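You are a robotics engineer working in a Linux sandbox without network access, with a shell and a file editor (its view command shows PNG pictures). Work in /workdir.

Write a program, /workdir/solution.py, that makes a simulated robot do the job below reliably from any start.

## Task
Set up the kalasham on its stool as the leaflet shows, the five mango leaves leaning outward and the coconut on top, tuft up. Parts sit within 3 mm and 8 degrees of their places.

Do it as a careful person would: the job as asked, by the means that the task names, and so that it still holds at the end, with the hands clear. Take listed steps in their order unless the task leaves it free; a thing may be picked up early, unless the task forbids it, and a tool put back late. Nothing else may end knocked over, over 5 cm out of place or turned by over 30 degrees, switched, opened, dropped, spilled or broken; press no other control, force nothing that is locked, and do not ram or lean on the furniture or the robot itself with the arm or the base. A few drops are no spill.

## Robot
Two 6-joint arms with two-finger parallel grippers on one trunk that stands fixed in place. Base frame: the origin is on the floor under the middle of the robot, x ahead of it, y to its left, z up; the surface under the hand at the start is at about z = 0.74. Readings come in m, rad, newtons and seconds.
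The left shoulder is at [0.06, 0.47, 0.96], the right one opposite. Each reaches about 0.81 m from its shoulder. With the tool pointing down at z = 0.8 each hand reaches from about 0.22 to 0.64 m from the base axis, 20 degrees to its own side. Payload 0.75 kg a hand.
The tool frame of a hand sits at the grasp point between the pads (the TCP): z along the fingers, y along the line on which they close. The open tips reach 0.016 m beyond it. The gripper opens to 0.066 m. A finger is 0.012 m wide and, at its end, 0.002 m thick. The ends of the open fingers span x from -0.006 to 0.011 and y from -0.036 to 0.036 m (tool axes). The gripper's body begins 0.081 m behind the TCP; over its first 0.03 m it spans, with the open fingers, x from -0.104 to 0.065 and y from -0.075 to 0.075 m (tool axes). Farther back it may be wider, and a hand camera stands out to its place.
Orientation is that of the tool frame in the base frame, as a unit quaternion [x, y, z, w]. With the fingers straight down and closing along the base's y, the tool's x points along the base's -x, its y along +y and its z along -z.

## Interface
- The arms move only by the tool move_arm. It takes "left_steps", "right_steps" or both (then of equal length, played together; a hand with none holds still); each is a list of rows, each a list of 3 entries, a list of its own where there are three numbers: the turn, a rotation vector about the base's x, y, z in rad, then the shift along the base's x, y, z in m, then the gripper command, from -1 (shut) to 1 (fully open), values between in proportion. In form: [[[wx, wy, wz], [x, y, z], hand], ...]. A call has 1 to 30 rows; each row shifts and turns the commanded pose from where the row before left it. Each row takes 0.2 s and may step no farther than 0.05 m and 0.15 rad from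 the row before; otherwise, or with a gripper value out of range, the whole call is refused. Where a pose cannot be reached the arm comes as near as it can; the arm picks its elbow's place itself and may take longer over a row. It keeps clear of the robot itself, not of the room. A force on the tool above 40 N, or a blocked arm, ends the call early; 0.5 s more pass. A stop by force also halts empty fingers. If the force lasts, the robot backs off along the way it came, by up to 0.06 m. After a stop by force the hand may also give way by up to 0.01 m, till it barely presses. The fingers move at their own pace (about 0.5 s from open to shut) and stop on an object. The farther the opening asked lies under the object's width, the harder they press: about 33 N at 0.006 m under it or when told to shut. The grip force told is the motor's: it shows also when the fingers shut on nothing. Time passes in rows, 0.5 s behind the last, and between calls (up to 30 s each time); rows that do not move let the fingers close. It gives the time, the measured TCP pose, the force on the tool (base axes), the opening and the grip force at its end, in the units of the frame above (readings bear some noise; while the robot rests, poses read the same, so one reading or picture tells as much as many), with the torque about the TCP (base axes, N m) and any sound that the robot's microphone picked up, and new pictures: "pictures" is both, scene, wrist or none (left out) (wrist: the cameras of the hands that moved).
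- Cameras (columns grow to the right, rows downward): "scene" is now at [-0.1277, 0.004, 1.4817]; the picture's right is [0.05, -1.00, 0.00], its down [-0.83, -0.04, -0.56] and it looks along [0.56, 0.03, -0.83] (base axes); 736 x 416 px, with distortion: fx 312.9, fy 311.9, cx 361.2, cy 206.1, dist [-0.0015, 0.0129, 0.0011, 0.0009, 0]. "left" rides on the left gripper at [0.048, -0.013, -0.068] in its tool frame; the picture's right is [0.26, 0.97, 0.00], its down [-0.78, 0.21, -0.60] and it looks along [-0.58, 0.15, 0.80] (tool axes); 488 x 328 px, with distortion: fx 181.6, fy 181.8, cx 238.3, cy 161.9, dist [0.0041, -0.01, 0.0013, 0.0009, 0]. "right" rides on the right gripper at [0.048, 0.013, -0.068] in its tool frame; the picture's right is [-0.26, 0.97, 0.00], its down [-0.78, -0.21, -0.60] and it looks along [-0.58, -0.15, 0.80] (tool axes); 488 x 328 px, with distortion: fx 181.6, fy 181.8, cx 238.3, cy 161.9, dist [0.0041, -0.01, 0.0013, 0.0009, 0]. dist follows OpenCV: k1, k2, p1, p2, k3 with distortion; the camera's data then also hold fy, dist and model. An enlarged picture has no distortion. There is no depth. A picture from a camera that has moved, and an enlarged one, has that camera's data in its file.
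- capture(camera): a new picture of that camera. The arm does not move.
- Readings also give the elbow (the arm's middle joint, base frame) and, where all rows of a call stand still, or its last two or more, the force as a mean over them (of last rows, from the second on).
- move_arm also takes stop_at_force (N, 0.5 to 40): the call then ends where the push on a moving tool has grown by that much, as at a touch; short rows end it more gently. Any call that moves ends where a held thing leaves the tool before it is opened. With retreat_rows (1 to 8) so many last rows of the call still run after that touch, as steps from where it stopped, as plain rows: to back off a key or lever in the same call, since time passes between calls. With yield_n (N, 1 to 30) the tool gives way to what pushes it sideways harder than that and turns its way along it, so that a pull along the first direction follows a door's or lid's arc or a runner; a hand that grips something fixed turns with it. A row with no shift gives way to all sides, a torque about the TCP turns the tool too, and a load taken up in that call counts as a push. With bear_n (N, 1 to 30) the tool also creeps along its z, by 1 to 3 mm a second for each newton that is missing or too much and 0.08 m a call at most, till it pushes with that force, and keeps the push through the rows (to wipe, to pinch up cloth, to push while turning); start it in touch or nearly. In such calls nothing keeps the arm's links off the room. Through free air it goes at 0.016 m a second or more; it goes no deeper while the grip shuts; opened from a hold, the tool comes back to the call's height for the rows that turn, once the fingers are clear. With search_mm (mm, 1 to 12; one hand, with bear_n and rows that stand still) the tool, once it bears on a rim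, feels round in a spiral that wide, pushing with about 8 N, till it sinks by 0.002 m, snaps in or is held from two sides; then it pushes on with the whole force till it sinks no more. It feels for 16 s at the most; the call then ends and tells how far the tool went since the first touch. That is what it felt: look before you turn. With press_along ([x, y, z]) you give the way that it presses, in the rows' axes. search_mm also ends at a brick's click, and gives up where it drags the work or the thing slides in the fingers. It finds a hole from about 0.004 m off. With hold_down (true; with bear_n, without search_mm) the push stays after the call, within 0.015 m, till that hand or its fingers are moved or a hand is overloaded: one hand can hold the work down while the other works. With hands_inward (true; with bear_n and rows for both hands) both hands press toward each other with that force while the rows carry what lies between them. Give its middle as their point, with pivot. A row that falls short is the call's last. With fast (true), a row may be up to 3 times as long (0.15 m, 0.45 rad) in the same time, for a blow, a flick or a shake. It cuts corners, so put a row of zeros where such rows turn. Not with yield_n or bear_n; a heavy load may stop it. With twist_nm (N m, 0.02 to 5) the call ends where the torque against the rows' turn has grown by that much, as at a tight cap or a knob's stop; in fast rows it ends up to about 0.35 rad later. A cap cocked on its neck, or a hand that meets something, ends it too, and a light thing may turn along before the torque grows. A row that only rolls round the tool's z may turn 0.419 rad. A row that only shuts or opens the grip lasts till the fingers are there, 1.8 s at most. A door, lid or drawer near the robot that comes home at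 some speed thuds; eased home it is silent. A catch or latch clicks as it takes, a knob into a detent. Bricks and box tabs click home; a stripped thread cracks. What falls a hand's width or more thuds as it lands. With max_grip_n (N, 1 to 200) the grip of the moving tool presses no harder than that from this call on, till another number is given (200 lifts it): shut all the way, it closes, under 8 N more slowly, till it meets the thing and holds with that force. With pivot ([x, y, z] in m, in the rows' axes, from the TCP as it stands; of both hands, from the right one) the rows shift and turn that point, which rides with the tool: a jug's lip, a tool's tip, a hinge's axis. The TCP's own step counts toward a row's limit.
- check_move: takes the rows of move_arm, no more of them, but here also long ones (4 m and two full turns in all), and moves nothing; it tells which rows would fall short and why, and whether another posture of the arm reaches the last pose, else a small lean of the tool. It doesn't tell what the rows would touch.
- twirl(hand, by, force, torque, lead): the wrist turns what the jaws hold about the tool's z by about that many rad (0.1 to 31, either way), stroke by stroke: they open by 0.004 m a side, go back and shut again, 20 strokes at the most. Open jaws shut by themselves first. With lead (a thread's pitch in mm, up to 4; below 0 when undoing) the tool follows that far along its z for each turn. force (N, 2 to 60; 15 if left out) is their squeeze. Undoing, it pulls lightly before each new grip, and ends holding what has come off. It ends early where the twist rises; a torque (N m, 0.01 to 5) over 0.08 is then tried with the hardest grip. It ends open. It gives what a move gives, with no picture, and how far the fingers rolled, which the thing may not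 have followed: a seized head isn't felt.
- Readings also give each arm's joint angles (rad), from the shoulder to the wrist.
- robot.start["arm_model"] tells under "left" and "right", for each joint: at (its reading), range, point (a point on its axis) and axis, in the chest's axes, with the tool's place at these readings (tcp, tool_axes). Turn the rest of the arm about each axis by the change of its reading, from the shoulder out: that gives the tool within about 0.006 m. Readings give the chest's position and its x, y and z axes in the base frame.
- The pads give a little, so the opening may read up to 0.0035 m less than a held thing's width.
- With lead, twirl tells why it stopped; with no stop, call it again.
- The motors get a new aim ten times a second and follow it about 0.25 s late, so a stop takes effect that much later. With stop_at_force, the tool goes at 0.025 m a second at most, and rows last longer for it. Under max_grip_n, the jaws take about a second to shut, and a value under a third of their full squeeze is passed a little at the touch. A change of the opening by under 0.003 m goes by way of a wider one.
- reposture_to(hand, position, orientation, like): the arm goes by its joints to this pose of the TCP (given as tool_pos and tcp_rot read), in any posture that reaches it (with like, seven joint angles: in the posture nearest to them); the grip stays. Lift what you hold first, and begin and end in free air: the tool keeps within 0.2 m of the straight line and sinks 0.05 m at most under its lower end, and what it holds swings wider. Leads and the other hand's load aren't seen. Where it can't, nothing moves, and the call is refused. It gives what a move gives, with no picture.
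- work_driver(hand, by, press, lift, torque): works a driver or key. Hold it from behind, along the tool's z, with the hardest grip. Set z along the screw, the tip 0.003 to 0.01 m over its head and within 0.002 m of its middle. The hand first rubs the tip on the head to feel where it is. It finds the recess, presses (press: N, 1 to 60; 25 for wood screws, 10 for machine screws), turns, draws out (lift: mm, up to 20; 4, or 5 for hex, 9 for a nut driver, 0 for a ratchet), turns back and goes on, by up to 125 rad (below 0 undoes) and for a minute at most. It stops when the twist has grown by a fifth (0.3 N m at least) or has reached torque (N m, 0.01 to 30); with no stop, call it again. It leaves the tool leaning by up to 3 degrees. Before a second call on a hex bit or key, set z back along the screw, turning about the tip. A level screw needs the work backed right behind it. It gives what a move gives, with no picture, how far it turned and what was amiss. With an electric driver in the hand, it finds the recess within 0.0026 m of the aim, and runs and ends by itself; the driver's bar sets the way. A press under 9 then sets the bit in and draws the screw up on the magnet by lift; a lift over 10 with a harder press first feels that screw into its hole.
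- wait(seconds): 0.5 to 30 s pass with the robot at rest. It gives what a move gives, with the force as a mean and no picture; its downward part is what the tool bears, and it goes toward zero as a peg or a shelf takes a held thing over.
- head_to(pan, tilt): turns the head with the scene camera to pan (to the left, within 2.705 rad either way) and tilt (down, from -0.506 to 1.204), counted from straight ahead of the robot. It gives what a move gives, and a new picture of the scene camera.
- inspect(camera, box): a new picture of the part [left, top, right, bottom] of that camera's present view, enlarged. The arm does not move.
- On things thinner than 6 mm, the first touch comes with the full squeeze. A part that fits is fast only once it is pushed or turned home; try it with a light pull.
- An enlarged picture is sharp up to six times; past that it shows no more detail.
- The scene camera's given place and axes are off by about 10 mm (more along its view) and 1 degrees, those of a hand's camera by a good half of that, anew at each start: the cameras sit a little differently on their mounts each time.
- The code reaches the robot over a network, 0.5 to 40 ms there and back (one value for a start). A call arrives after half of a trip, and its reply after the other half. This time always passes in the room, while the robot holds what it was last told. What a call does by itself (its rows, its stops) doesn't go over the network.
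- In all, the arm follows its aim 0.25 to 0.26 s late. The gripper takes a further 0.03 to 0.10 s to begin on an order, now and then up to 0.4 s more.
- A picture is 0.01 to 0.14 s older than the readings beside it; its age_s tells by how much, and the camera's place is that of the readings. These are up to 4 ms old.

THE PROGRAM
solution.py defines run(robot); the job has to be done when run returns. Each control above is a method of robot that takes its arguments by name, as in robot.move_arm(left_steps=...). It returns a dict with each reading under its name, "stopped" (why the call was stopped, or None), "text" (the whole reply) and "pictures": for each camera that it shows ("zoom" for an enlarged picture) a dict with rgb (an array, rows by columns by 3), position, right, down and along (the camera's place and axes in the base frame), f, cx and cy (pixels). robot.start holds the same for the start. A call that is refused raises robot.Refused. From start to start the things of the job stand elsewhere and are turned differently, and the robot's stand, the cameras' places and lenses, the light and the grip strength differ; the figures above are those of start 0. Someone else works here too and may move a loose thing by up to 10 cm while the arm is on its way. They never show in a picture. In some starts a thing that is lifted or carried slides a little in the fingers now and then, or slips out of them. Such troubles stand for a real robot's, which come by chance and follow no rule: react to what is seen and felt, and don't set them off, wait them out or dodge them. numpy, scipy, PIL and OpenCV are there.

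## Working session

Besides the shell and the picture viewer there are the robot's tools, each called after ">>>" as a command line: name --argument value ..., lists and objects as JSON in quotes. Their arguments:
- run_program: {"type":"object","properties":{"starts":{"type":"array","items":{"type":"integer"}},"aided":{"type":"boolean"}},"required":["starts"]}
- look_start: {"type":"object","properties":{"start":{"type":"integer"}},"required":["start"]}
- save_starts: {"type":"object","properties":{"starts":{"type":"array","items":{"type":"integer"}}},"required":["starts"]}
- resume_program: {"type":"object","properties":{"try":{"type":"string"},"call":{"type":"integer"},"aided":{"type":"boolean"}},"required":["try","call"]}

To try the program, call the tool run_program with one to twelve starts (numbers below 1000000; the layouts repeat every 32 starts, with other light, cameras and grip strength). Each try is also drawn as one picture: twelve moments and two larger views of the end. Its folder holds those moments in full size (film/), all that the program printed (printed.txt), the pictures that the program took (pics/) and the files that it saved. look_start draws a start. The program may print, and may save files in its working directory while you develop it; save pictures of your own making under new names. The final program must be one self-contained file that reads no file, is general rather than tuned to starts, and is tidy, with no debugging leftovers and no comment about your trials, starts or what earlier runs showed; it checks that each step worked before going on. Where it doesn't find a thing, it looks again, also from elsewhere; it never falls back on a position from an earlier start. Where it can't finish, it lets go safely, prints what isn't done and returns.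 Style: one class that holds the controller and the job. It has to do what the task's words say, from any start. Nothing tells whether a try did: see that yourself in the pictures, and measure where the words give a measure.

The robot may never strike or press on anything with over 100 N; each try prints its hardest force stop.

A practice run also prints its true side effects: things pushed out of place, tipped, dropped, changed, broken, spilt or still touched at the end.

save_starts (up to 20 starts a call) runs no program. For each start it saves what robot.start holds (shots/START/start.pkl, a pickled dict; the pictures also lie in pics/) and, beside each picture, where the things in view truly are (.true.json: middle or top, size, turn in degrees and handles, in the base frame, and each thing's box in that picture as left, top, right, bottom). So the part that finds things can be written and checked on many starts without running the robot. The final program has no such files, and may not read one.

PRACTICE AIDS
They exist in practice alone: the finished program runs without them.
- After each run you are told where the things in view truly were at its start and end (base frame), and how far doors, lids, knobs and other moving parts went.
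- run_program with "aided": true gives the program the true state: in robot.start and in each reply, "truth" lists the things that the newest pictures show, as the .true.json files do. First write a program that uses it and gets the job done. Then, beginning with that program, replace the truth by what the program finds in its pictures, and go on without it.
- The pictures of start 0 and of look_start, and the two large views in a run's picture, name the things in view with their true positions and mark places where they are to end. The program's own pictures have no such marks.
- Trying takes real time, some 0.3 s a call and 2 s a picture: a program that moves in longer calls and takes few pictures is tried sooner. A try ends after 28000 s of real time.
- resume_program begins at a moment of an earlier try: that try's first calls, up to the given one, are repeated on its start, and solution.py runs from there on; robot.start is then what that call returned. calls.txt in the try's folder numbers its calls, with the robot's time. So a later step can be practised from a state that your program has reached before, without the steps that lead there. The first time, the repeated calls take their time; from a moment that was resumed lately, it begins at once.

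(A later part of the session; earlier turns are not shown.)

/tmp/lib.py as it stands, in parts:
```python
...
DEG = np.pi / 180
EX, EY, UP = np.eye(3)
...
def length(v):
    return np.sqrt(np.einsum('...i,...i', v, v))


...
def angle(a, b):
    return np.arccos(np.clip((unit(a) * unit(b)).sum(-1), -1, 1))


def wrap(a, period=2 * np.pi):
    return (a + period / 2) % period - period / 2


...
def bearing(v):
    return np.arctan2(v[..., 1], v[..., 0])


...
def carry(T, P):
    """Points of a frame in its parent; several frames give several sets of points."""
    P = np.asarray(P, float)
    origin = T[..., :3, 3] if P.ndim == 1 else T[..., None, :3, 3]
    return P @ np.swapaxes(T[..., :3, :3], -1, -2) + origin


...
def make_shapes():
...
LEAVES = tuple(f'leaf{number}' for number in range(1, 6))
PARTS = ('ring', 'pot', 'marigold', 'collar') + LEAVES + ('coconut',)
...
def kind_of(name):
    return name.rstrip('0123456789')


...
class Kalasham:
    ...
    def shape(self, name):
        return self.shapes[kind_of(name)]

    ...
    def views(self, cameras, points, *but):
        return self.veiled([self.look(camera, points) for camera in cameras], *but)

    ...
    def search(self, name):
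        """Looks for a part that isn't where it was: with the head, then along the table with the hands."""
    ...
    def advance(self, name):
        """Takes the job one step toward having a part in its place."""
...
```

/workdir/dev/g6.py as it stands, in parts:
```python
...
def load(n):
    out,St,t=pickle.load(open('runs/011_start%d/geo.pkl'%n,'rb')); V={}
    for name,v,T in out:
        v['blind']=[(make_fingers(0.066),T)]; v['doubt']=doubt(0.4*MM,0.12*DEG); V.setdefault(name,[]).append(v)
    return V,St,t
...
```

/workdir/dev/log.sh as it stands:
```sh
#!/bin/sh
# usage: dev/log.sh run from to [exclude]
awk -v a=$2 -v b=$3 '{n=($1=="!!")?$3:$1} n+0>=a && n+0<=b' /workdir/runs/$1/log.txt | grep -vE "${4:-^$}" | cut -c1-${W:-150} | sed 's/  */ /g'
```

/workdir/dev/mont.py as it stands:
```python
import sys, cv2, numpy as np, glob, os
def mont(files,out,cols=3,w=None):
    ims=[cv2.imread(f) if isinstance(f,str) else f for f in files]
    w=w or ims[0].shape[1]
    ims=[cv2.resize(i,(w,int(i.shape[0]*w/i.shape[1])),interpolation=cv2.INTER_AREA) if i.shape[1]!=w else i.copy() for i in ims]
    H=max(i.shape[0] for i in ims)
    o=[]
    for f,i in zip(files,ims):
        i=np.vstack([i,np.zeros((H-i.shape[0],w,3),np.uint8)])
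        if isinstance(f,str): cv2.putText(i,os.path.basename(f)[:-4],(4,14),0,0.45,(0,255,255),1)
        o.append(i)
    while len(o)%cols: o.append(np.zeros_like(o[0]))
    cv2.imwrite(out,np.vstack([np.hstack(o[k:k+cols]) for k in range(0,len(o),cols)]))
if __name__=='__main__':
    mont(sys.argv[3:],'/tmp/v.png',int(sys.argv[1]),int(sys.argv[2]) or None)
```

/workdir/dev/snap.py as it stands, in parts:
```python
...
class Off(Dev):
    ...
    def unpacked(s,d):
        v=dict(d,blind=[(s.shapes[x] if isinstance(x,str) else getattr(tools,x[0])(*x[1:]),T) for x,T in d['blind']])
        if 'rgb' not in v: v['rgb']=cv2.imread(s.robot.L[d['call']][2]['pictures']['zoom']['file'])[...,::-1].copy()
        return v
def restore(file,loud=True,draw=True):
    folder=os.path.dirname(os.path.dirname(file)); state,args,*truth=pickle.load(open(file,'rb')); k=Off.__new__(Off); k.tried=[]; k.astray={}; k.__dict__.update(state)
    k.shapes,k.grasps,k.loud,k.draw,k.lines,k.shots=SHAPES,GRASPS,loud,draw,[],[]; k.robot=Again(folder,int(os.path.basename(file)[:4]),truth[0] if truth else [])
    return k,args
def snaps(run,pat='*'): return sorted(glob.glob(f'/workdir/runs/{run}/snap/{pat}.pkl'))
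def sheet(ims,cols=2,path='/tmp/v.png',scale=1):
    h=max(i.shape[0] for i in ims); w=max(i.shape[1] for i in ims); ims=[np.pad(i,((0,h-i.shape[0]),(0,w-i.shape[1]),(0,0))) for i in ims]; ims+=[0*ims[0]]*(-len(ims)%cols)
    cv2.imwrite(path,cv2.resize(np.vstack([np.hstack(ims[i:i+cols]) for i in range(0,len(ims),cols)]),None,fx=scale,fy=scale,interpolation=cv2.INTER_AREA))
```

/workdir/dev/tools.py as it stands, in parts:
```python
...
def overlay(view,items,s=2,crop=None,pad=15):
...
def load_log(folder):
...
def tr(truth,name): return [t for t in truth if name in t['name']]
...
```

>>> run_program --starts '[84,85,86,87,88,89,90,91,92,94,95,66]' --aided true

```text
start 84: the program ran to its end; ended at 176 s after 64 calls; force stops 0; side effects: none; picture: runs/021_start84/film.png
truly, at the start (base frame, m): kalasham stool middle [0.538, 0.027, 0.764], turned -159.0 degrees; brass pot ring middle [0.318, 0.151, 0.757], turned -178.0 degrees; kalasham pot middle [0.594, 0.371, 0.794], turned -132.0 degrees; marigold ring middle [0.412, 0.286, 0.757], turned 146.0 degrees; brass leaf collar middle [0.388, -0.275, 0.765], turned 5.0 degrees; enamel mango leaf middle [0.364, -0.125, 0.746], turned -154.0 degrees; enamel mango leaf middle [0.409, -0.365, 0.751], turned -44.0 degrees; enamel mango leaf middle [0.533, -0.327, 0.751], turned -131.0 degrees; enamel mango leaf middle [0.639, -0.351, 0.747], turned -84.0 degrees; enamel mango leaf middle [0.553, -0.185, 0.751], turned 109.0 degrees; turmeric coconut middle [0.383, 0.03, 0.817], turned 96.0 degrees; red felt board middle [0.492, -0.059, 0.753], turned -91.0 degrees
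truly, at the end (base frame, m): kalasham stool middle [0.538, 0.027, 0.764], turned -159.0 degrees; brass pot ring middle [0.318, 0.151, 0.757], turned -178.0 degrees; kalasham pot middle [0.594, 0.371, 0.794], turned -132.0 degrees; marigold ring middle [0.412, 0.286, 0.757], turned 146.0 degrees; brass leaf collar middle [0.388, -0.275, 0.765], turned 5.0 degrees; enamel mango leaf middle [0.364, -0.125, 0.746], turned -154.0 degrees; enamel mango leaf middle [0.409, -0.365, 0.751], turned -44.0 degrees; enamel mango leaf middle [0.533, -0.327, 0.751], turned -131.0 degrees; enamel mango leaf middle [0.639, -0.351, 0.747], turned -84.0 degrees; enamel mango leaf middle [0.553, -0.185, 0.751], turned 109.0 degrees; turmeric coconut middle [0.383, 0.03, 0.817], turned 96.0 degrees; red felt board middle [0.492, -0.059, 0.753], turned -91.0 degrees; kalasham leaflet middle [0.784, -0.002, 0.873], turned -87.0 degrees

start 85: the program ran to its end; ended at 194 s after 78 calls; force stops 0; side effects: none; picture: runs/021_start85/film.png
truly, at the start (base frame, m): kalasham stool middle [0.355, 0.001, 0.764], turned -160.0 degrees; brass pot ring middle [0.301, 0.16, 0.76], turned -179.0 degrees; kalasham pot middle [0.522, 0.208, 0.798], turned 65.0 degrees; marigold ring middle [0.418, 0.375, 0.757], turned -36.0 degrees; brass leaf collar middle [0.35, -0.176, 0.765], turned -92.0 degrees; enamel mango leaf middle [0.509, -0.035, 0.751], turned 9.0 degrees; enamel mango leaf middle [0.472, -0.475, 0.741], turned -45.0 degrees; enamel mango leaf middle [0.497, 0.035, 0.751], turned -18.0 degrees; enamel mango leaf middle [0.511, -0.101, 0.751], turned 97.0 degrees; enamel mango leaf middle [0.387, -0.253, 0.751], turned 104.0 degrees; turmeric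 coconut middle [0.595, 0.5, 0.774], turned 45.0 degrees; red felt board middle [0.439, -0.003, 0.753], turned -92.0 degrees
truly, at the end (base frame, m): kalasham stool middle [0.355, 0.001, 0.764], turned -160.0 degrees; brass pot ring middle [0.301, 0.16, 0.76], turned -179.0 degrees; kalasham pot middle [0.522, 0.208, 0.798], turned 65.0 degrees; marigold ring middle [0.418, 0.375, 0.757], turned -36.0 degrees; brass leaf collar middle [0.35, -0.176, 0.765], turned -92.0 degrees; enamel mango leaf middle [0.509, -0.035, 0.751], turned 9.0 degrees; enamel mango leaf middle [0.472, -0.475, 0.741], turned -45.0 degrees; enamel mango leaf middle [0.497, 0.035, 0.751], turned -18.0 degrees; enamel mango leaf middle [0.511, -0.101, 0.751], turned 97.0 degrees; enamel mango leaf middle [0.387, -0.253, 0.751], turned 104.0 degrees; turmeric coconut middle [0.595, 0.5, 0.774], turned 45.0 degrees

start 86: the program ran to its end; ended at 162 s after 64 calls; force stops 0; side effects: none; picture: runs/021_start86/film.png
truly, at the start (base frame, m): kalasham stool middle [0.38, -0.092, 0.764], turned 114.0 degrees; brass pot ring middle [0.618, -0.077, 0.76], turned 46.0 degrees; kalasham pot middle [0.605, 0.083, 0.798], turned 98.0 degrees; marigold ring middle [0.38, 0.283, 0.757], turned -113.0 degrees; brass leaf collar middle [0.389, -0.359, 0.765], turned 167.0 degrees; enamel mango leaf middle [0.545, -0.223, 0.751], turned 147.0 degrees; enamel mango leaf middle [0.588, -0.199, 0.751], turned -27.0 degrees; enamel mango leaf middle [0.575, -0.459, 0.746], turned 49.0 degrees; enamel mango leaf middle [0.436, -0.478, 0.751], turned -139.0 degrees; enamel mango leaf middle [0.545, -0.303, 0.762], turned 166.0 degrees; turmeric coconut middle [0.579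, 0.281, 0.817], turned 14.0 degrees; red felt board middle [0.496, -0.092, 0.753], turned -91.0 degrees
truly, at the end (base frame, m): kalasham stool middle [0.38, -0.092, 0.764], turned 114.0 degrees; brass pot ring middle [0.618, -0.077, 0.76], turned 46.0 degrees; kalasham pot middle [0.605, 0.083, 0.798], turned 98.0 degrees; marigold ring middle [0.38, 0.283, 0.757], turned -113.0 degrees; brass leaf collar middle [0.389, -0.359, 0.765], turned 167.0 degrees; enamel mango leaf middle [0.545, -0.223, 0.751], turned 147.0 degrees; enamel mango leaf middle [0.588, -0.199, 0.751], turned -27.0 degrees; enamel mango leaf middle [0.575, -0.459, 0.746], turned 49.0 degrees; enamel mango leaf middle [0.436, -0.478, 0.751], turned -139.0 degrees; enamel mango leaf middle [0.545, -0.303, 0.762], turned 166.0 degrees; turmeric coconut middle [0.579, 0.281, 0.817], turned 14.0 degrees; red felt board middle [0.496, -0.092, 0.753], turned -91.0 degrees; kalasham leaflet middle [0.818, -0.189, 0.873], turned -98.0 degrees

start 87: the program ran to its end; ended at 177 s after 68 calls; force stops 0; side effects: none; picture: runs/021_start87/film.png
truly, at the start (base frame, m): kalasham stool middle [0.473, -0.053, 0.764], turned -165.0 degrees; brass pot ring middle [0.324, -0.01, 0.757], turned -170.0 degrees; kalasham pot middle [0.576, 0.12, 0.798], turned -90.0 degrees; marigold ring middle [0.416, 0.28, 0.757], turned 133.0 degrees; brass leaf collar middle [0.418, -0.229, 0.765], turned -90.0 degrees; enamel mango leaf middle [0.436, -0.338, 0.751], turned 159.0 degrees; enamel mango leaf middle [0.606, 0.024, 0.751], turned -139.0 degrees; enamel mango leaf middle [0.596, -0.214, 0.751], turned 46.0 degrees; enamel mango leaf middle [0.453, -0.437,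 0.747], turned 152.0 degrees; enamel mango leaf middle [0.54, -0.5, 0.741], turned -174.0 degrees; turmeric coconut middle [0.621, 0.472, 0.773], turned -17.0 degrees; red felt board middle [0.505, -0.054, 0.753], turned -90.0 degrees
truly, at the end (base frame, m): kalasham stool middle [0.473, -0.053, 0.764], turned -165.0 degrees; brass pot ring middle [0.324, -0.01, 0.757], turned -170.0 degrees; kalasham pot middle [0.576, 0.12, 0.798], turned -90.0 degrees; marigold ring middle [0.416, 0.28, 0.757], turned 133.0 degrees; brass leaf collar middle [0.418, -0.229, 0.765], turned -90.0 degrees; enamel mango leaf middle [0.436, -0.338, 0.751], turned 159.0 degrees; enamel mango leaf middle [0.606, 0.024, 0.751], turned -139.0 degrees; enamel mango leaf middle [0.596, -0.214, 0.751], turned 46.0 degrees; enamel mango leaf middle [0.453, -0.437, 0.747], turned 152.0 degrees; enamel mango leaf middle [0.54, -0.5, 0.741], turned -174.0 degrees; turmeric coconut middle [0.621, 0.472, 0.773], turned -17.0 degrees

start 88: the program ran to its end; ended at 189 s after 67 calls; force stops 0; side effects: none; picture: runs/021_start88/film.png
truly, at the start (base frame, m): kalasham stool middle [0.479, -0.038, 0.764], turned -8.0 degrees; brass pot ring middle [0.618, -0.046, 0.76], turned -177.0 degrees; kalasham pot middle [0.576, 0.131, 0.798], turned -81.0 degrees; marigold ring middle [0.361, 0.303, 0.757], turned 51.0 degrees; brass leaf collar middle [0.423, -0.216, 0.765], turned -52.0 degrees; enamel mango leaf middle [0.474, -0.443, 0.747], turned -40.0 degrees; enamel mango leaf middle [0.574, -0.23, 0.751], turned -30.0 degrees; enamel mango leaf middle [0.568, -0.496, 0.741], turned -37.0 degrees; enamel mango leaf middle [0.613, -0.387, 0.747],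 turned 155.0 degrees; enamel mango leaf middle [0.392, -0.342, 0.751], turned -154.0 degrees; turmeric coconut middle [0.578, 0.33, 0.817], turned 165.0 degrees; red felt board middle [0.492, -0.056, 0.753], turned -90.0 degrees; kalasham leaflet middle [0.773, -0.136, 0.873], turned -91.0 degrees
truly, at the end (base frame, m): kalasham stool middle [0.479, -0.038, 0.764], turned -8.0 degrees; brass pot ring middle [0.618, -0.046, 0.76], turned -177.0 degrees; kalasham pot middle [0.576, 0.131, 0.798], turned -81.0 degrees; marigold ring middle [0.361, 0.303, 0.757], turned 51.0 degrees; brass leaf collar middle [0.423, -0.216, 0.765], turned -52.0 degrees; enamel mango leaf middle [0.474, -0.443, 0.747], turned -40.0 degrees; enamel mango leaf middle [0.574, -0.23, 0.751], turned -30.0 degrees; enamel mango leaf middle [0.568, -0.496, 0.741], turned -37.0 degrees; enamel mango leaf middle [0.613, -0.387, 0.747], turned 155.0 degrees; enamel mango leaf middle [0.392, -0.342, 0.751], turned -154.0 degrees; turmeric coconut middle [0.578, 0.33, 0.817], turned 165.0 degrees; kalasham leaflet middle [0.773, -0.136, 0.873], turned -91.0 degrees; red felt board middle [0.492, -0.056, 0.753], turned -90.0 degrees

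start 89: the program ran to its end; ended at 198 s after 75 calls; force stops 0; side effects: none; picture: runs/021_start89/film.png
truly, at the start (base frame, m): kalasham stool middle [0.345, -0.005, 0.764], turned 85.0 degrees; brass pot ring middle [0.304, 0.155, 0.76], turned -122.0 degrees; kalasham pot middle [0.513, 0.106, 0.798], turned -1.0 degrees; marigold ring middle [0.318, 0.316, 0.757], turned 30.0 degrees; brass leaf collar middle [0.28, -0.165, 0.763], turned -97.0 degrees; enamel mango leaf middle [0.412, -0.163, 0.762], turned -129.0 degrees; enamel mango leaf middle [0.368, -0.368, 0.746], turned -70.0 degrees; enamel mango leaf middle [0.52, -0.025, 0.751], turned 170.0 degrees; enamel mango leaf middle [0.557, -0.303, 0.75], turned 6.0 degrees; enamel mango leaf middle [0.486, -0.398, 0.747], turned 82.0 degrees; turmeric coconut middle [0.735, 0.322, 0.774], turned 40.0 degrees; red felt board middle [0.45, -0.01, 0.753], turned -90.0 degrees; kalasham leaflet middle [0.757, -0.082, 0.873], turned -95.0 degrees
truly, at the end (base frame, m): kalasham stool middle [0.345, -0.005, 0.764], turned 85.0 degrees; brass pot ring middle [0.304, 0.155, 0.76], turned -122.0 degrees; kalasham pot middle [0.513, 0.106, 0.798], turned -1.0 degrees; marigold ring middle [0.318, 0.316, 0.757], turned 30.0 degrees; brass leaf collar middle [0.28, -0.165, 0.763], turned -97.0 degrees; enamel mango leaf middle [0.412, -0.163, 0.762], turned -129.0 degrees; enamel mango leaf middle [0.368, -0.368, 0.746], turned -70.0 degrees; enamel mango leaf middle [0.52, -0.025, 0.751], turned 170.0 degrees; enamel mango leaf middle [0.557, -0.303, 0.75], turned 6.0 degrees; enamel mango leaf middle [0.486, -0.398, 0.747], turned 82.0 degrees; turmeric coconut middle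 [0.735, 0.322, 0.774], turned 40.0 degrees; kalasham leaflet middle [0.757, -0.082, 0.873], turned -95.0 degrees

start 90: the program ran to its end; ended at 188 s after 68 calls; force stops 0; side effects: none; picture: runs/021_start90/film.png
truly, at the start (base frame, m): kalasham stool middle [0.53, -0.06, 0.764], turned -90.0 degrees; brass pot ring middle [0.319, -0.119, 0.757], turned 157.0 degrees; kalasham pot middle [0.567, 0.143, 0.798], turned 98.0 degrees; marigold ring middle [0.393, 0.115, 0.757], turned -56.0 degrees; brass leaf collar middle [0.35, -0.252, 0.765], turned -118.0 degrees; enamel mango leaf middle [0.435, -0.38, 0.751], turned 29.0 degrees; enamel mango leaf middle [0.466, -0.502, 0.741], turned -154.0 degrees; enamel mango leaf middle [0.565, -0.489, 0.741], turned 160.0 degrees; enamel mango leaf middle [0.634, -0.362, 0.746], turned 134.0 degrees; enamel mango leaf middle [0.619, -0.396, 0.747], turned -160.0 degrees; turmeric coconut middle [0.545, 0.419, 0.773], turned 11.0 degrees; red felt board middle [0.5, -0.06, 0.753], turned -90.0 degrees
truly, at the end (base frame, m): kalasham stool middle [0.53, -0.06, 0.764], turned -90.0 degrees; brass pot ring middle [0.319, -0.119, 0.757], turned 157.0 degrees; kalasham pot middle [0.567, 0.143, 0.798], turned 98.0 degrees; marigold ring middle [0.393, 0.115, 0.757], turned -56.0 degrees; brass leaf collar middle [0.35, -0.252, 0.765], turned -118.0 degrees; enamel mango leaf middle [0.435, -0.38, 0.751], turned 29.0 degrees; enamel mango leaf middle [0.466, -0.502, 0.741], turned -154.0 degrees; enamel mango leaf middle [0.565, -0.489, 0.741], turned 160.0 degrees; enamel mango leaf middle [0.634, -0.362, 0.746], turned 134.0 degrees; enamel mango leaf middle [0.619, -0.396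, 0.747], turned -160.0 degrees; turmeric coconut middle [0.545, 0.419, 0.773], turned 11.0 degrees

start 91: the program ran to its end; ended at 172 s after 60 calls; force stops 0; side effects: none; picture: runs/021_start91/film.png
truly, at the start (base frame, m): kalasham stool middle [0.467, -0.004, 0.764], turned 94.0 degrees; brass pot ring middle [0.403, 0.129, 0.76], turned -72.0 degrees; kalasham pot middle [0.52, 0.165, 0.798], turned -90.0 degrees; marigold ring middle [0.332, 0.352, 0.757], turned 18.0 degrees; brass leaf collar middle [0.292, 0.119, 0.765], turned -178.0 degrees; enamel mango leaf middle [0.318, 0.007, 0.748], turned 92.0 degrees; enamel mango leaf middle [0.332, -0.327, 0.751], turned -14.0 degrees; enamel mango leaf middle [0.607, -0.013, 0.747], turned -112.0 degrees; enamel mango leaf middle [0.302, -0.082, 0.747], turned -21.0 degrees; enamel mango leaf middle [0.54, -0.172, 0.751], turned -129.0 degrees; turmeric coconut middle [0.735, 0.271, 0.773], turned 135.0 degrees; red felt board middle [0.45, -0.01, 0.753], turned -90.0 degrees
truly, at the end (base frame, m): kalasham stool middle [0.467, -0.004, 0.764], turned 94.0 degrees; brass pot ring middle [0.403, 0.129, 0.76], turned -72.0 degrees; kalasham pot middle [0.52, 0.165, 0.798], turned -90.0 degrees; marigold ring middle [0.332, 0.352, 0.757], turned 18.0 degrees; brass leaf collar middle [0.292, 0.119, 0.765], turned -178.0 degrees; enamel mango leaf middle [0.318, 0.007, 0.748], turned 92.0 degrees; enamel mango leaf middle [0.332, -0.327, 0.751], turned -14.0 degrees; enamel mango leaf middle [0.607, -0.013, 0.747], turned -112.0 degrees; enamel mango leaf middle [0.302, -0.082, 0.747], turned -21.0 degrees; enamel mango leaf middle [0.54, -0.172, 0.751], turned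 -129.0 degrees; turmeric coconut middle [0.735, 0.271, 0.773], turned 135.0 degrees; kalasham leaflet middle [0.748, -0.062, 0.873], turned -95.0 degrees; red felt board middle [0.45, -0.01, 0.753], turned -90.0 degrees

start 92: the program ran to its end; ended at 178 s after 71 calls; force stops 0; side effects: none; picture: runs/021_start92/film.png
truly, at the start (base frame, m): kalasham stool middle [0.527, 0.007, 0.764], turned 80.0 degrees; brass pot ring middle [0.385, 0.082, 0.76], turned 104.0 degrees; kalasham pot middle [0.52, 0.165, 0.798], turned -90.0 degrees; marigold ring middle [0.31, 0.326, 0.757], turned 17.0 degrees; brass leaf collar middle [0.361, -0.074, 0.765], turned -11.0 degrees; enamel mango leaf middle [0.498, -0.146, 0.751], turned -172.0 degrees; enamel mango leaf middle [0.356, -0.272, 0.751], turned -1.0 degrees; enamel mango leaf middle [0.521, -0.454, 0.741], turned -111.0 degrees; enamel mango leaf middle [0.393, -0.382, 0.746], turned -46.0 degrees; enamel mango leaf middle [0.583, -0.329, 0.747], turned -114.0 degrees; turmeric coconut middle [0.476, 0.363, 0.817], turned 138.0 degrees; red felt board middle [0.45, -0.01, 0.753], turned -90.0 degrees; kalasham leaflet middle [0.731, -0.025, 0.873], turned -92.0 degrees
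truly, at the end (base frame, m): kalasham stool middle [0.527, 0.007, 0.764], turned 80.0 degrees; brass pot ring middle [0.385, 0.082, 0.76], turned 104.0 degrees; kalasham pot middle [0.52, 0.165, 0.798], turned -90.0 degrees; marigold ring middle [0.31, 0.326, 0.757], turned 17.0 degrees; brass leaf collar middle [0.361, -0.074, 0.765], turned -11.0 degrees; enamel mango leaf middle [0.498, -0.146, 0.751], turned -172.0 degrees; enamel mango leaf middle [0.356, -0.272, 0.751], turned -1.0 degrees; enamel mango leaf middle [0.521, -0.454, 0.741], turned -111.0 degrees; enamel mango leaf middle [0.393, -0.382, 0.746], turned -46.0 degrees; enamel mango leaf middle [0.583, -0.329, 0.747], turned -114.0 degrees; turmeric coconut middle [0.476, 0.363, 0.817], turned 138.0 degrees; red felt board middle [0.45, -0.01, 0.753], turned -90.0 degrees; kalasham leaflet middle [0.731, -0.025, 0.873], turned -92.0 degrees

start 94: the program ran to its end; ended at 180 s after 68 calls; force stops 0; side effects: none; picture: runs/021_start94/film.png
truly, at the start (base frame, m): kalasham stool middle [0.585, -0.02, 0.764], turned -88.0 degrees; brass pot ring middle [0.327, 0.16, 0.757], turned 58.0 degrees; kalasham pot middle [0.523, 0.149, 0.798], turned 1.0 degrees; marigold ring middle [0.365, 0.333, 0.757], turned -115.0 degrees; brass leaf collar middle [0.33, -0.132, 0.763], turned 91.0 degrees; enamel mango leaf middle [0.494, -0.426, 0.746], turned 140.0 degrees; enamel mango leaf middle [0.38, -0.251, 0.747], turned 36.0 degrees; enamel mango leaf middle [0.425, -0.042, 0.751], turned 66.0 degrees; enamel mango leaf middle [0.628, -0.294, 0.746], turned 31.0 degrees; enamel mango leaf middle [0.397, -0.307, 0.751], turned 143.0 degrees; turmeric coconut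 middle [0.656, 0.365, 0.817], turned -63.0 degrees; red felt board middle [0.5, -0.01, 0.753], turned -90.0 degrees
truly, at the end (base frame, m): kalasham stool middle [0.585, -0.02, 0.764], turned -88.0 degrees; brass pot ring middle [0.327, 0.16, 0.757], turned 58.0 degrees; kalasham pot middle [0.523, 0.149, 0.798], turned 1.0 degrees; marigold ring middle [0.365, 0.333, 0.757], turned -115.0 degrees; brass leaf collar middle [0.33, -0.132, 0.763], turned 91.0 degrees; enamel mango leaf middle [0.494, -0.426, 0.746], turned 140.0 degrees; enamel mango leaf middle [0.38, -0.251, 0.747], turned 36.0 degrees; enamel mango leaf middle [0.425, -0.042, 0.751], turned 66.0 degrees; enamel mango leaf middle [0.628, -0.294, 0.746], turned 31.0 degrees; enamel mango leaf middle [0.397, -0.307, 0.751], turned 143.0 degrees; turmeric coconut middle [0.656, 0.365, 0.817], turned -63.0 degrees; red felt board middle [0.5, -0.01, 0.753], turned -90.0 degrees; kalasham leaflet middle [0.778, 0.076, 0.873], turned -89.0 degrees

start 95: the program ran to its end; ended at 203 s after 75 calls; force stops 0; side effects: none; picture: runs/021_start95/film.png
truly, at the start (base frame, m): kalasham stool middle [0.485, -0.012, 0.764], turned 80.0 degrees; brass pot ring middle [0.334, 0.014, 0.759], turned 24.0 degrees; kalasham pot middle [0.554, 0.217, 0.798], turned -49.0 degrees; marigold ring middle [0.361, 0.279, 0.757], turned -3.0 degrees; brass leaf collar middle [0.344, -0.227, 0.765], turned -101.0 degrees; enamel mango leaf middle [0.612, -0.299, 0.747], turned -152.0 degrees; enamel mango leaf middle [0.637, -0.078, 0.747], turned -179.0 degrees; enamel mango leaf middle [0.506, -0.507, 0.741], turned 175.0 degrees; enamel mango leaf middle [0.431, -0.376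, 0.747], turned 121.0 degrees; enamel mango leaf middle [0.487, -0.348, 0.751], turned -45.0 degrees; turmeric coconut middle [0.602, 0.36, 0.817], turned -159.0 degrees; red felt board middle [0.499, -0.027, 0.753], turned -91.0 degrees
truly, at the end (base frame, m): kalasham stool middle [0.485, -0.012, 0.764], turned 80.0 degrees; brass pot ring middle [0.334, 0.014, 0.759], turned 24.0 degrees; kalasham pot middle [0.554, 0.217, 0.798], turned -49.0 degrees; marigold ring middle [0.361, 0.279, 0.757], turned -3.0 degrees; brass leaf collar middle [0.344, -0.227, 0.765], turned -101.0 degrees; enamel mango leaf middle [0.612, -0.299, 0.747], turned -152.0 degrees; enamel mango leaf middle [0.637, -0.078, 0.747], turned -179.0 degrees; enamel mango leaf middle [0.506, -0.507, 0.741], turned 175.0 degrees; enamel mango leaf middle [0.431, -0.376, 0.747], turned 121.0 degrees; enamel mango leaf middle [0.487, -0.348, 0.751], turned -45.0 degrees; turmeric coconut middle [0.602, 0.36, 0.817], turned -159.0 degrees; red felt board middle [0.499, -0.027, 0.753], turned -91.0 degrees; kalasham leaflet middle [0.817, -0.11, 0.873], turned -88.0 degrees

start 66: the program ran to its end; ended at 157 s after 64 calls; force stops 0; side effects: none; picture: runs/021_start66/film.png
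truly, at the start (base frame, m): kalasham stool middle [0.552, -0.035, 0.764], turned 117.0 degrees; brass pot ring middle [0.449, 0.162, 0.76], turned -173.0 degrees; kalasham pot middle [0.368, 0.051, 0.798], turned -86.0 degrees; marigold ring middle [0.409, 0.324, 0.757], turned -31.0 degrees; brass leaf collar middle [0.429, -0.227, 0.765], turned 94.0 degrees; enamel mango leaf middle [0.328, -0.093, 0.741], turned -90.0 degrees; enamel mango leaf middle [0.612, -0.291, 0.751], turned 155.0 degrees; enamel mango leaf middle [0.6, -0.459, 0.741], turned -60.0 degrees; enamel mango leaf middle [0.583, -0.25, 0.751], turned -40.0 degrees; enamel mango leaf middle [0.507, -0.371, 0.747], turned 60.0 degrees; turmeric coconut middle [0.6, 0.153, 0.817], turned -49.0 degrees; red felt board middle [0.499, -0.003, 0.753], turned -89.0 degrees
truly, at the end (base frame, m): kalasham stool middle [0.552, -0.035, 0.764], turned 117.0 degrees; brass pot ring middle [0.449, 0.162, 0.76], turned -173.0 degrees; kalasham pot middle [0.368, 0.051, 0.798], turned -86.0 degrees; marigold ring middle [0.409, 0.324, 0.757], turned -31.0 degrees; brass leaf collar middle [0.429, -0.227, 0.765], turned 94.0 degrees; enamel mango leaf middle [0.328, -0.093, 0.741], turned -90.0 degrees; enamel mango leaf middle [0.612, -0.291, 0.751], turned 155.0 degrees; enamel mango leaf middle [0.6, -0.459, 0.741], turned -60.0 degrees; enamel mango leaf middle [0.583, -0.25, 0.751], turned -40.0 degrees; enamel mango leaf middle [0.507, -0.371, 0.747], turned 60.0 degrees; turmeric coconut middle [0.6, 0.153, 0.817], turned -49.0 degrees
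```

```bash
cd /workdir; export OMP_NUM_THREADS=1 OPENBLAS_NUM_THREADS=1; cat > dev/w1.py <<'E'
"collects the measured worlds of the layouts into dev/worlds.pkl and tells how they differ from the truth"
from tools import *
import json,re
TRUE=dict(ring='pot ring',pot='kalasham pot',marigold='marigold',collar='collar',coconut='coconut',leaf='mango',stool='stool')
S=make_shapes(); W={}
F=glob.glob('runs/02[01]_*/snap/*final.pkl')+[sorted(glob.glob(f'runs/{r}/snap/*advance.pkl'))[0] for r in('019_start64','019_start65','019_start68','019_start61','018_start37','018_start39','018_start44','016_start41')]
for f in F:
    n=int(re.search(r'start(\d+)',f).group(1))%32; st=pickle.load(open(f,'rb'))[0]; W[n]=st['at']; at=st['at']; g=st['gauge']
    L=load_log(os.path.dirname(os.path.dirname(f))); t=L[0][2]['truth']; txt=''
    for name in PARTS:
        if name not in at: txt+=' MISSING '+name; continue
        c=carry(at[name],S[kind_of(name)]['middle'])+g; x=min(tr(t,TRUE[kind_of(name)]),key=lambda x:length(c-x['centre']),default=None)
        if x is None: continue
        tilt=angle(at[name][:3,2],UP)/DEG
        if length(c-x['centre'])>.007 or abs(tilt-x['tilt'])>6: txt+=' %s err%s %.0f/%d'%(name,((c-x['centre'])*1000).round(),tilt,x['tilt'])
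        elif (x['tilt']>5 and name not in LEAVES) or x['tilt']>70: txt+=' (%s %d)'%(name,x['tilt'])
    lf=[x for _,_,r in L for x in (r.get('truth') or []) if 'leaflet' in x['name']]
    if lf: txt+=' leaflet %s %.0f'%(((carry(at['leaflet'],S['leaflet']['middle'])+g-lf[0]['centre'])*1000).round(),wrap(bearing(at['leaflet'][:3,0])/DEG-lf[0]['yaw']-90,360))
    print('%2d'%n,txt)
pickle.dump(W,open('dev/worlds.pkl','wb'))
E
python3 dev/w1.py | sort -n; grep -h "SETB\|!!" runs/02[01]_*/log.txt
```

```text
 0  (ring 13) leaflet [-25.   0.  -2.] -1
 1  leaf5 err[-6.  1. 10.] 75/66 (coconut 109) leaflet [-25.  -2.  -2.] -1
 2  leaflet [-25.   2.  -2.] -0
 3  MISSING leaf5 (coconut 108) leaflet [-25.   2.  -2.] -0
 4  leaf2 err[-8.  2.  7.] 56/55 (coconut 108) leaflet [-25.  -2.  -2.] -0
 5  leaf1 err[ 14.  -7. -17.] 56/95 leaf4 err[ -9. -21.   4.] 71/66 leaflet [-25.  -2.  -2.] -1
 6  MISSING collar MISSING coconut leaflet [-22. 134.  -2.] 0
 7  leaf3 err[-6.  3.  6.] 48/41 leaf4 err[-7.  6.  7.] 68/66 leaf5 err[-11.  -3.   2.] 67/66 leaflet [-25.   0.  -2.] -0
 8  (collar 21) (leaf3 96) (coconut 108) leaflet [-24.  -2.  -2.] 0
 9  leaf2 err[0. 2. 5.] 69/61 leaf4 err[-4. -6.  4.] 65/66 MISSING leaf5 leaflet [-26.   2.  -2.] 1
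10  (coconut 108) leaflet [-26.  -1.  -2.] -0
11  (ring 11) leaf3 err[-4. 11.  9.] 62/41 leaf4 err[-3.  8.  5.] 65/62 MISSING leaf5 leaflet [-25.   2.  -2.] 0
12  (ring 11) (leaf2 75) MISSING leaf4 MISSING leaf5 leaflet [-26.  -1.  -2.] -0
13  (leaf5 75) leaflet [-25.   2.  -2.] -0
14  leaflet [-24.  -1.  -2.] 1
15  (coconut 108) leaflet [-25.  -0.  -2.] -0
16  (ring 10) leaflet [ -41. -130.   -2.] 0
17  (ring 16) leaflet [-25.  -3.  -2.] -1
18  (ring 10) MISSING leaf5 leaflet [-26.   1.  -2.] 0
19  (leaf1 76) leaf4 err[-7. -1.  5.] 63/63 leaf5 err[-7.  4.  8.] 67/76 leaflet [-25.   1.  -2.] -1
20  (ring 10) (pot 45) coconut err[ 2. -1.  1.] 9/0 leaflet [-24.   1.  -2.] -0
21  (coconut 109) leaflet [-24.   5.  -2.] 1
22  (leaf4 74) leaflet [-24.   2.  -2.] -0
23  (ring 10) (leaf4 75) MISSING leaf5 (coconut 108) leaflet [-25.  -2.  -2.] -0
24  leaflet [-25.   0.  -2.] -0
25  (collar 20) (leaf3 85) (coconut 109) leaflet [-24.   6.  -2.] 1
26  (ring 10) (coconut 108) leaflet [-25.  -2.  -2.] 0
27  MISSING leaf4 MISSING leaf5 (coconut 108) leaflet [-24.   4.  -2.] 1
28  leaflet [-25.   1.  -2.] -0
29  leaf3 err[-6.  6.  6.] 56/55 leaflet [-26.   0.  -2.] 0
30  (ring 12) (collar 19) leaflet [-26.  -1.  -2.] -1
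31  (ring 14) leaflet [-25.  -4.  -2.] -0
```

```bash
cd /workdir; export OMP_NUM_THREADS=1 OPENBLAS_NUM_THREADS=1; cat > /tmp/a.py <<'E'
import sys; sys.path.insert(0,'/workdir/dev')
from snap import *
ims=[]
for run in ('020_start70','020_start80'):
    k,(views,kind,near)=restore(snaps(run,'*see')[0]); v=k.unpacked(views[0]); k.at=pickle.load(open(snaps(run,'*final')[0],'rb'))[0]['at']
    im=overlay(v,[(k.shape(n),k.at[n]) for n in k.at if n not in ('table','wall','trunk')],s=1); print(im.shape); ims.append(cv2.resize(im,None,fx=1300/im.shape[1],fy=1300/im.shape[1],interpolation=cv2.INTER_AREA))
sheet(ims,1)
E
python3 /tmp/a.py; dev/log.sh 020_start70 40 100
```

```text
(1205, 2377, 3)
(919, 1968, 3)
 55 117s calibrated True [-0.004 0.003 0. ]
 55 117s see coconut scene ['coconut 0.47 err[-291 -524 -34] tilt 109/0']
 55 117s see pot scene ['pot 0.81 err[1 0 1] tilt 0/0']
 55 117s see collar scene []
 55 117s see marigold scene ['marigold 0.69 err[1 0 0] tilt 1/0']
 55 117s see ring scene ['ring 0.72 err[0 1 0] tilt 0/0']
 55 117s see leaf scene ['leaf1 0.86 err[-1 0 1] tilt 67/66', 'leaf2 0.77 err[-5 1 6] tilt 53/59', 'leaf3 0.86 err[-3 1 1] tilt 65/66', 'lea
 58 152s see leaf right ['leaf1 0.82 err[-1 0 0] tilt 65/66']
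 62 165s see leaf right ['leaf2 0.77 err[-2 1 2] tilt 59/59']
 66 179s see leaf right ['leaf3 0.85 err[-2 0 0] tilt 65/66']
 70 191s see leaf right ['leaf4 0.82 err[-2 -1 1] tilt 66/66']
 74 202s see leaf right ['leaf5 0.65 err[-4 -1 2] tilt 59/58']
 78 213s see coconut right []
 78 213s cpu 78.13830507499999
```

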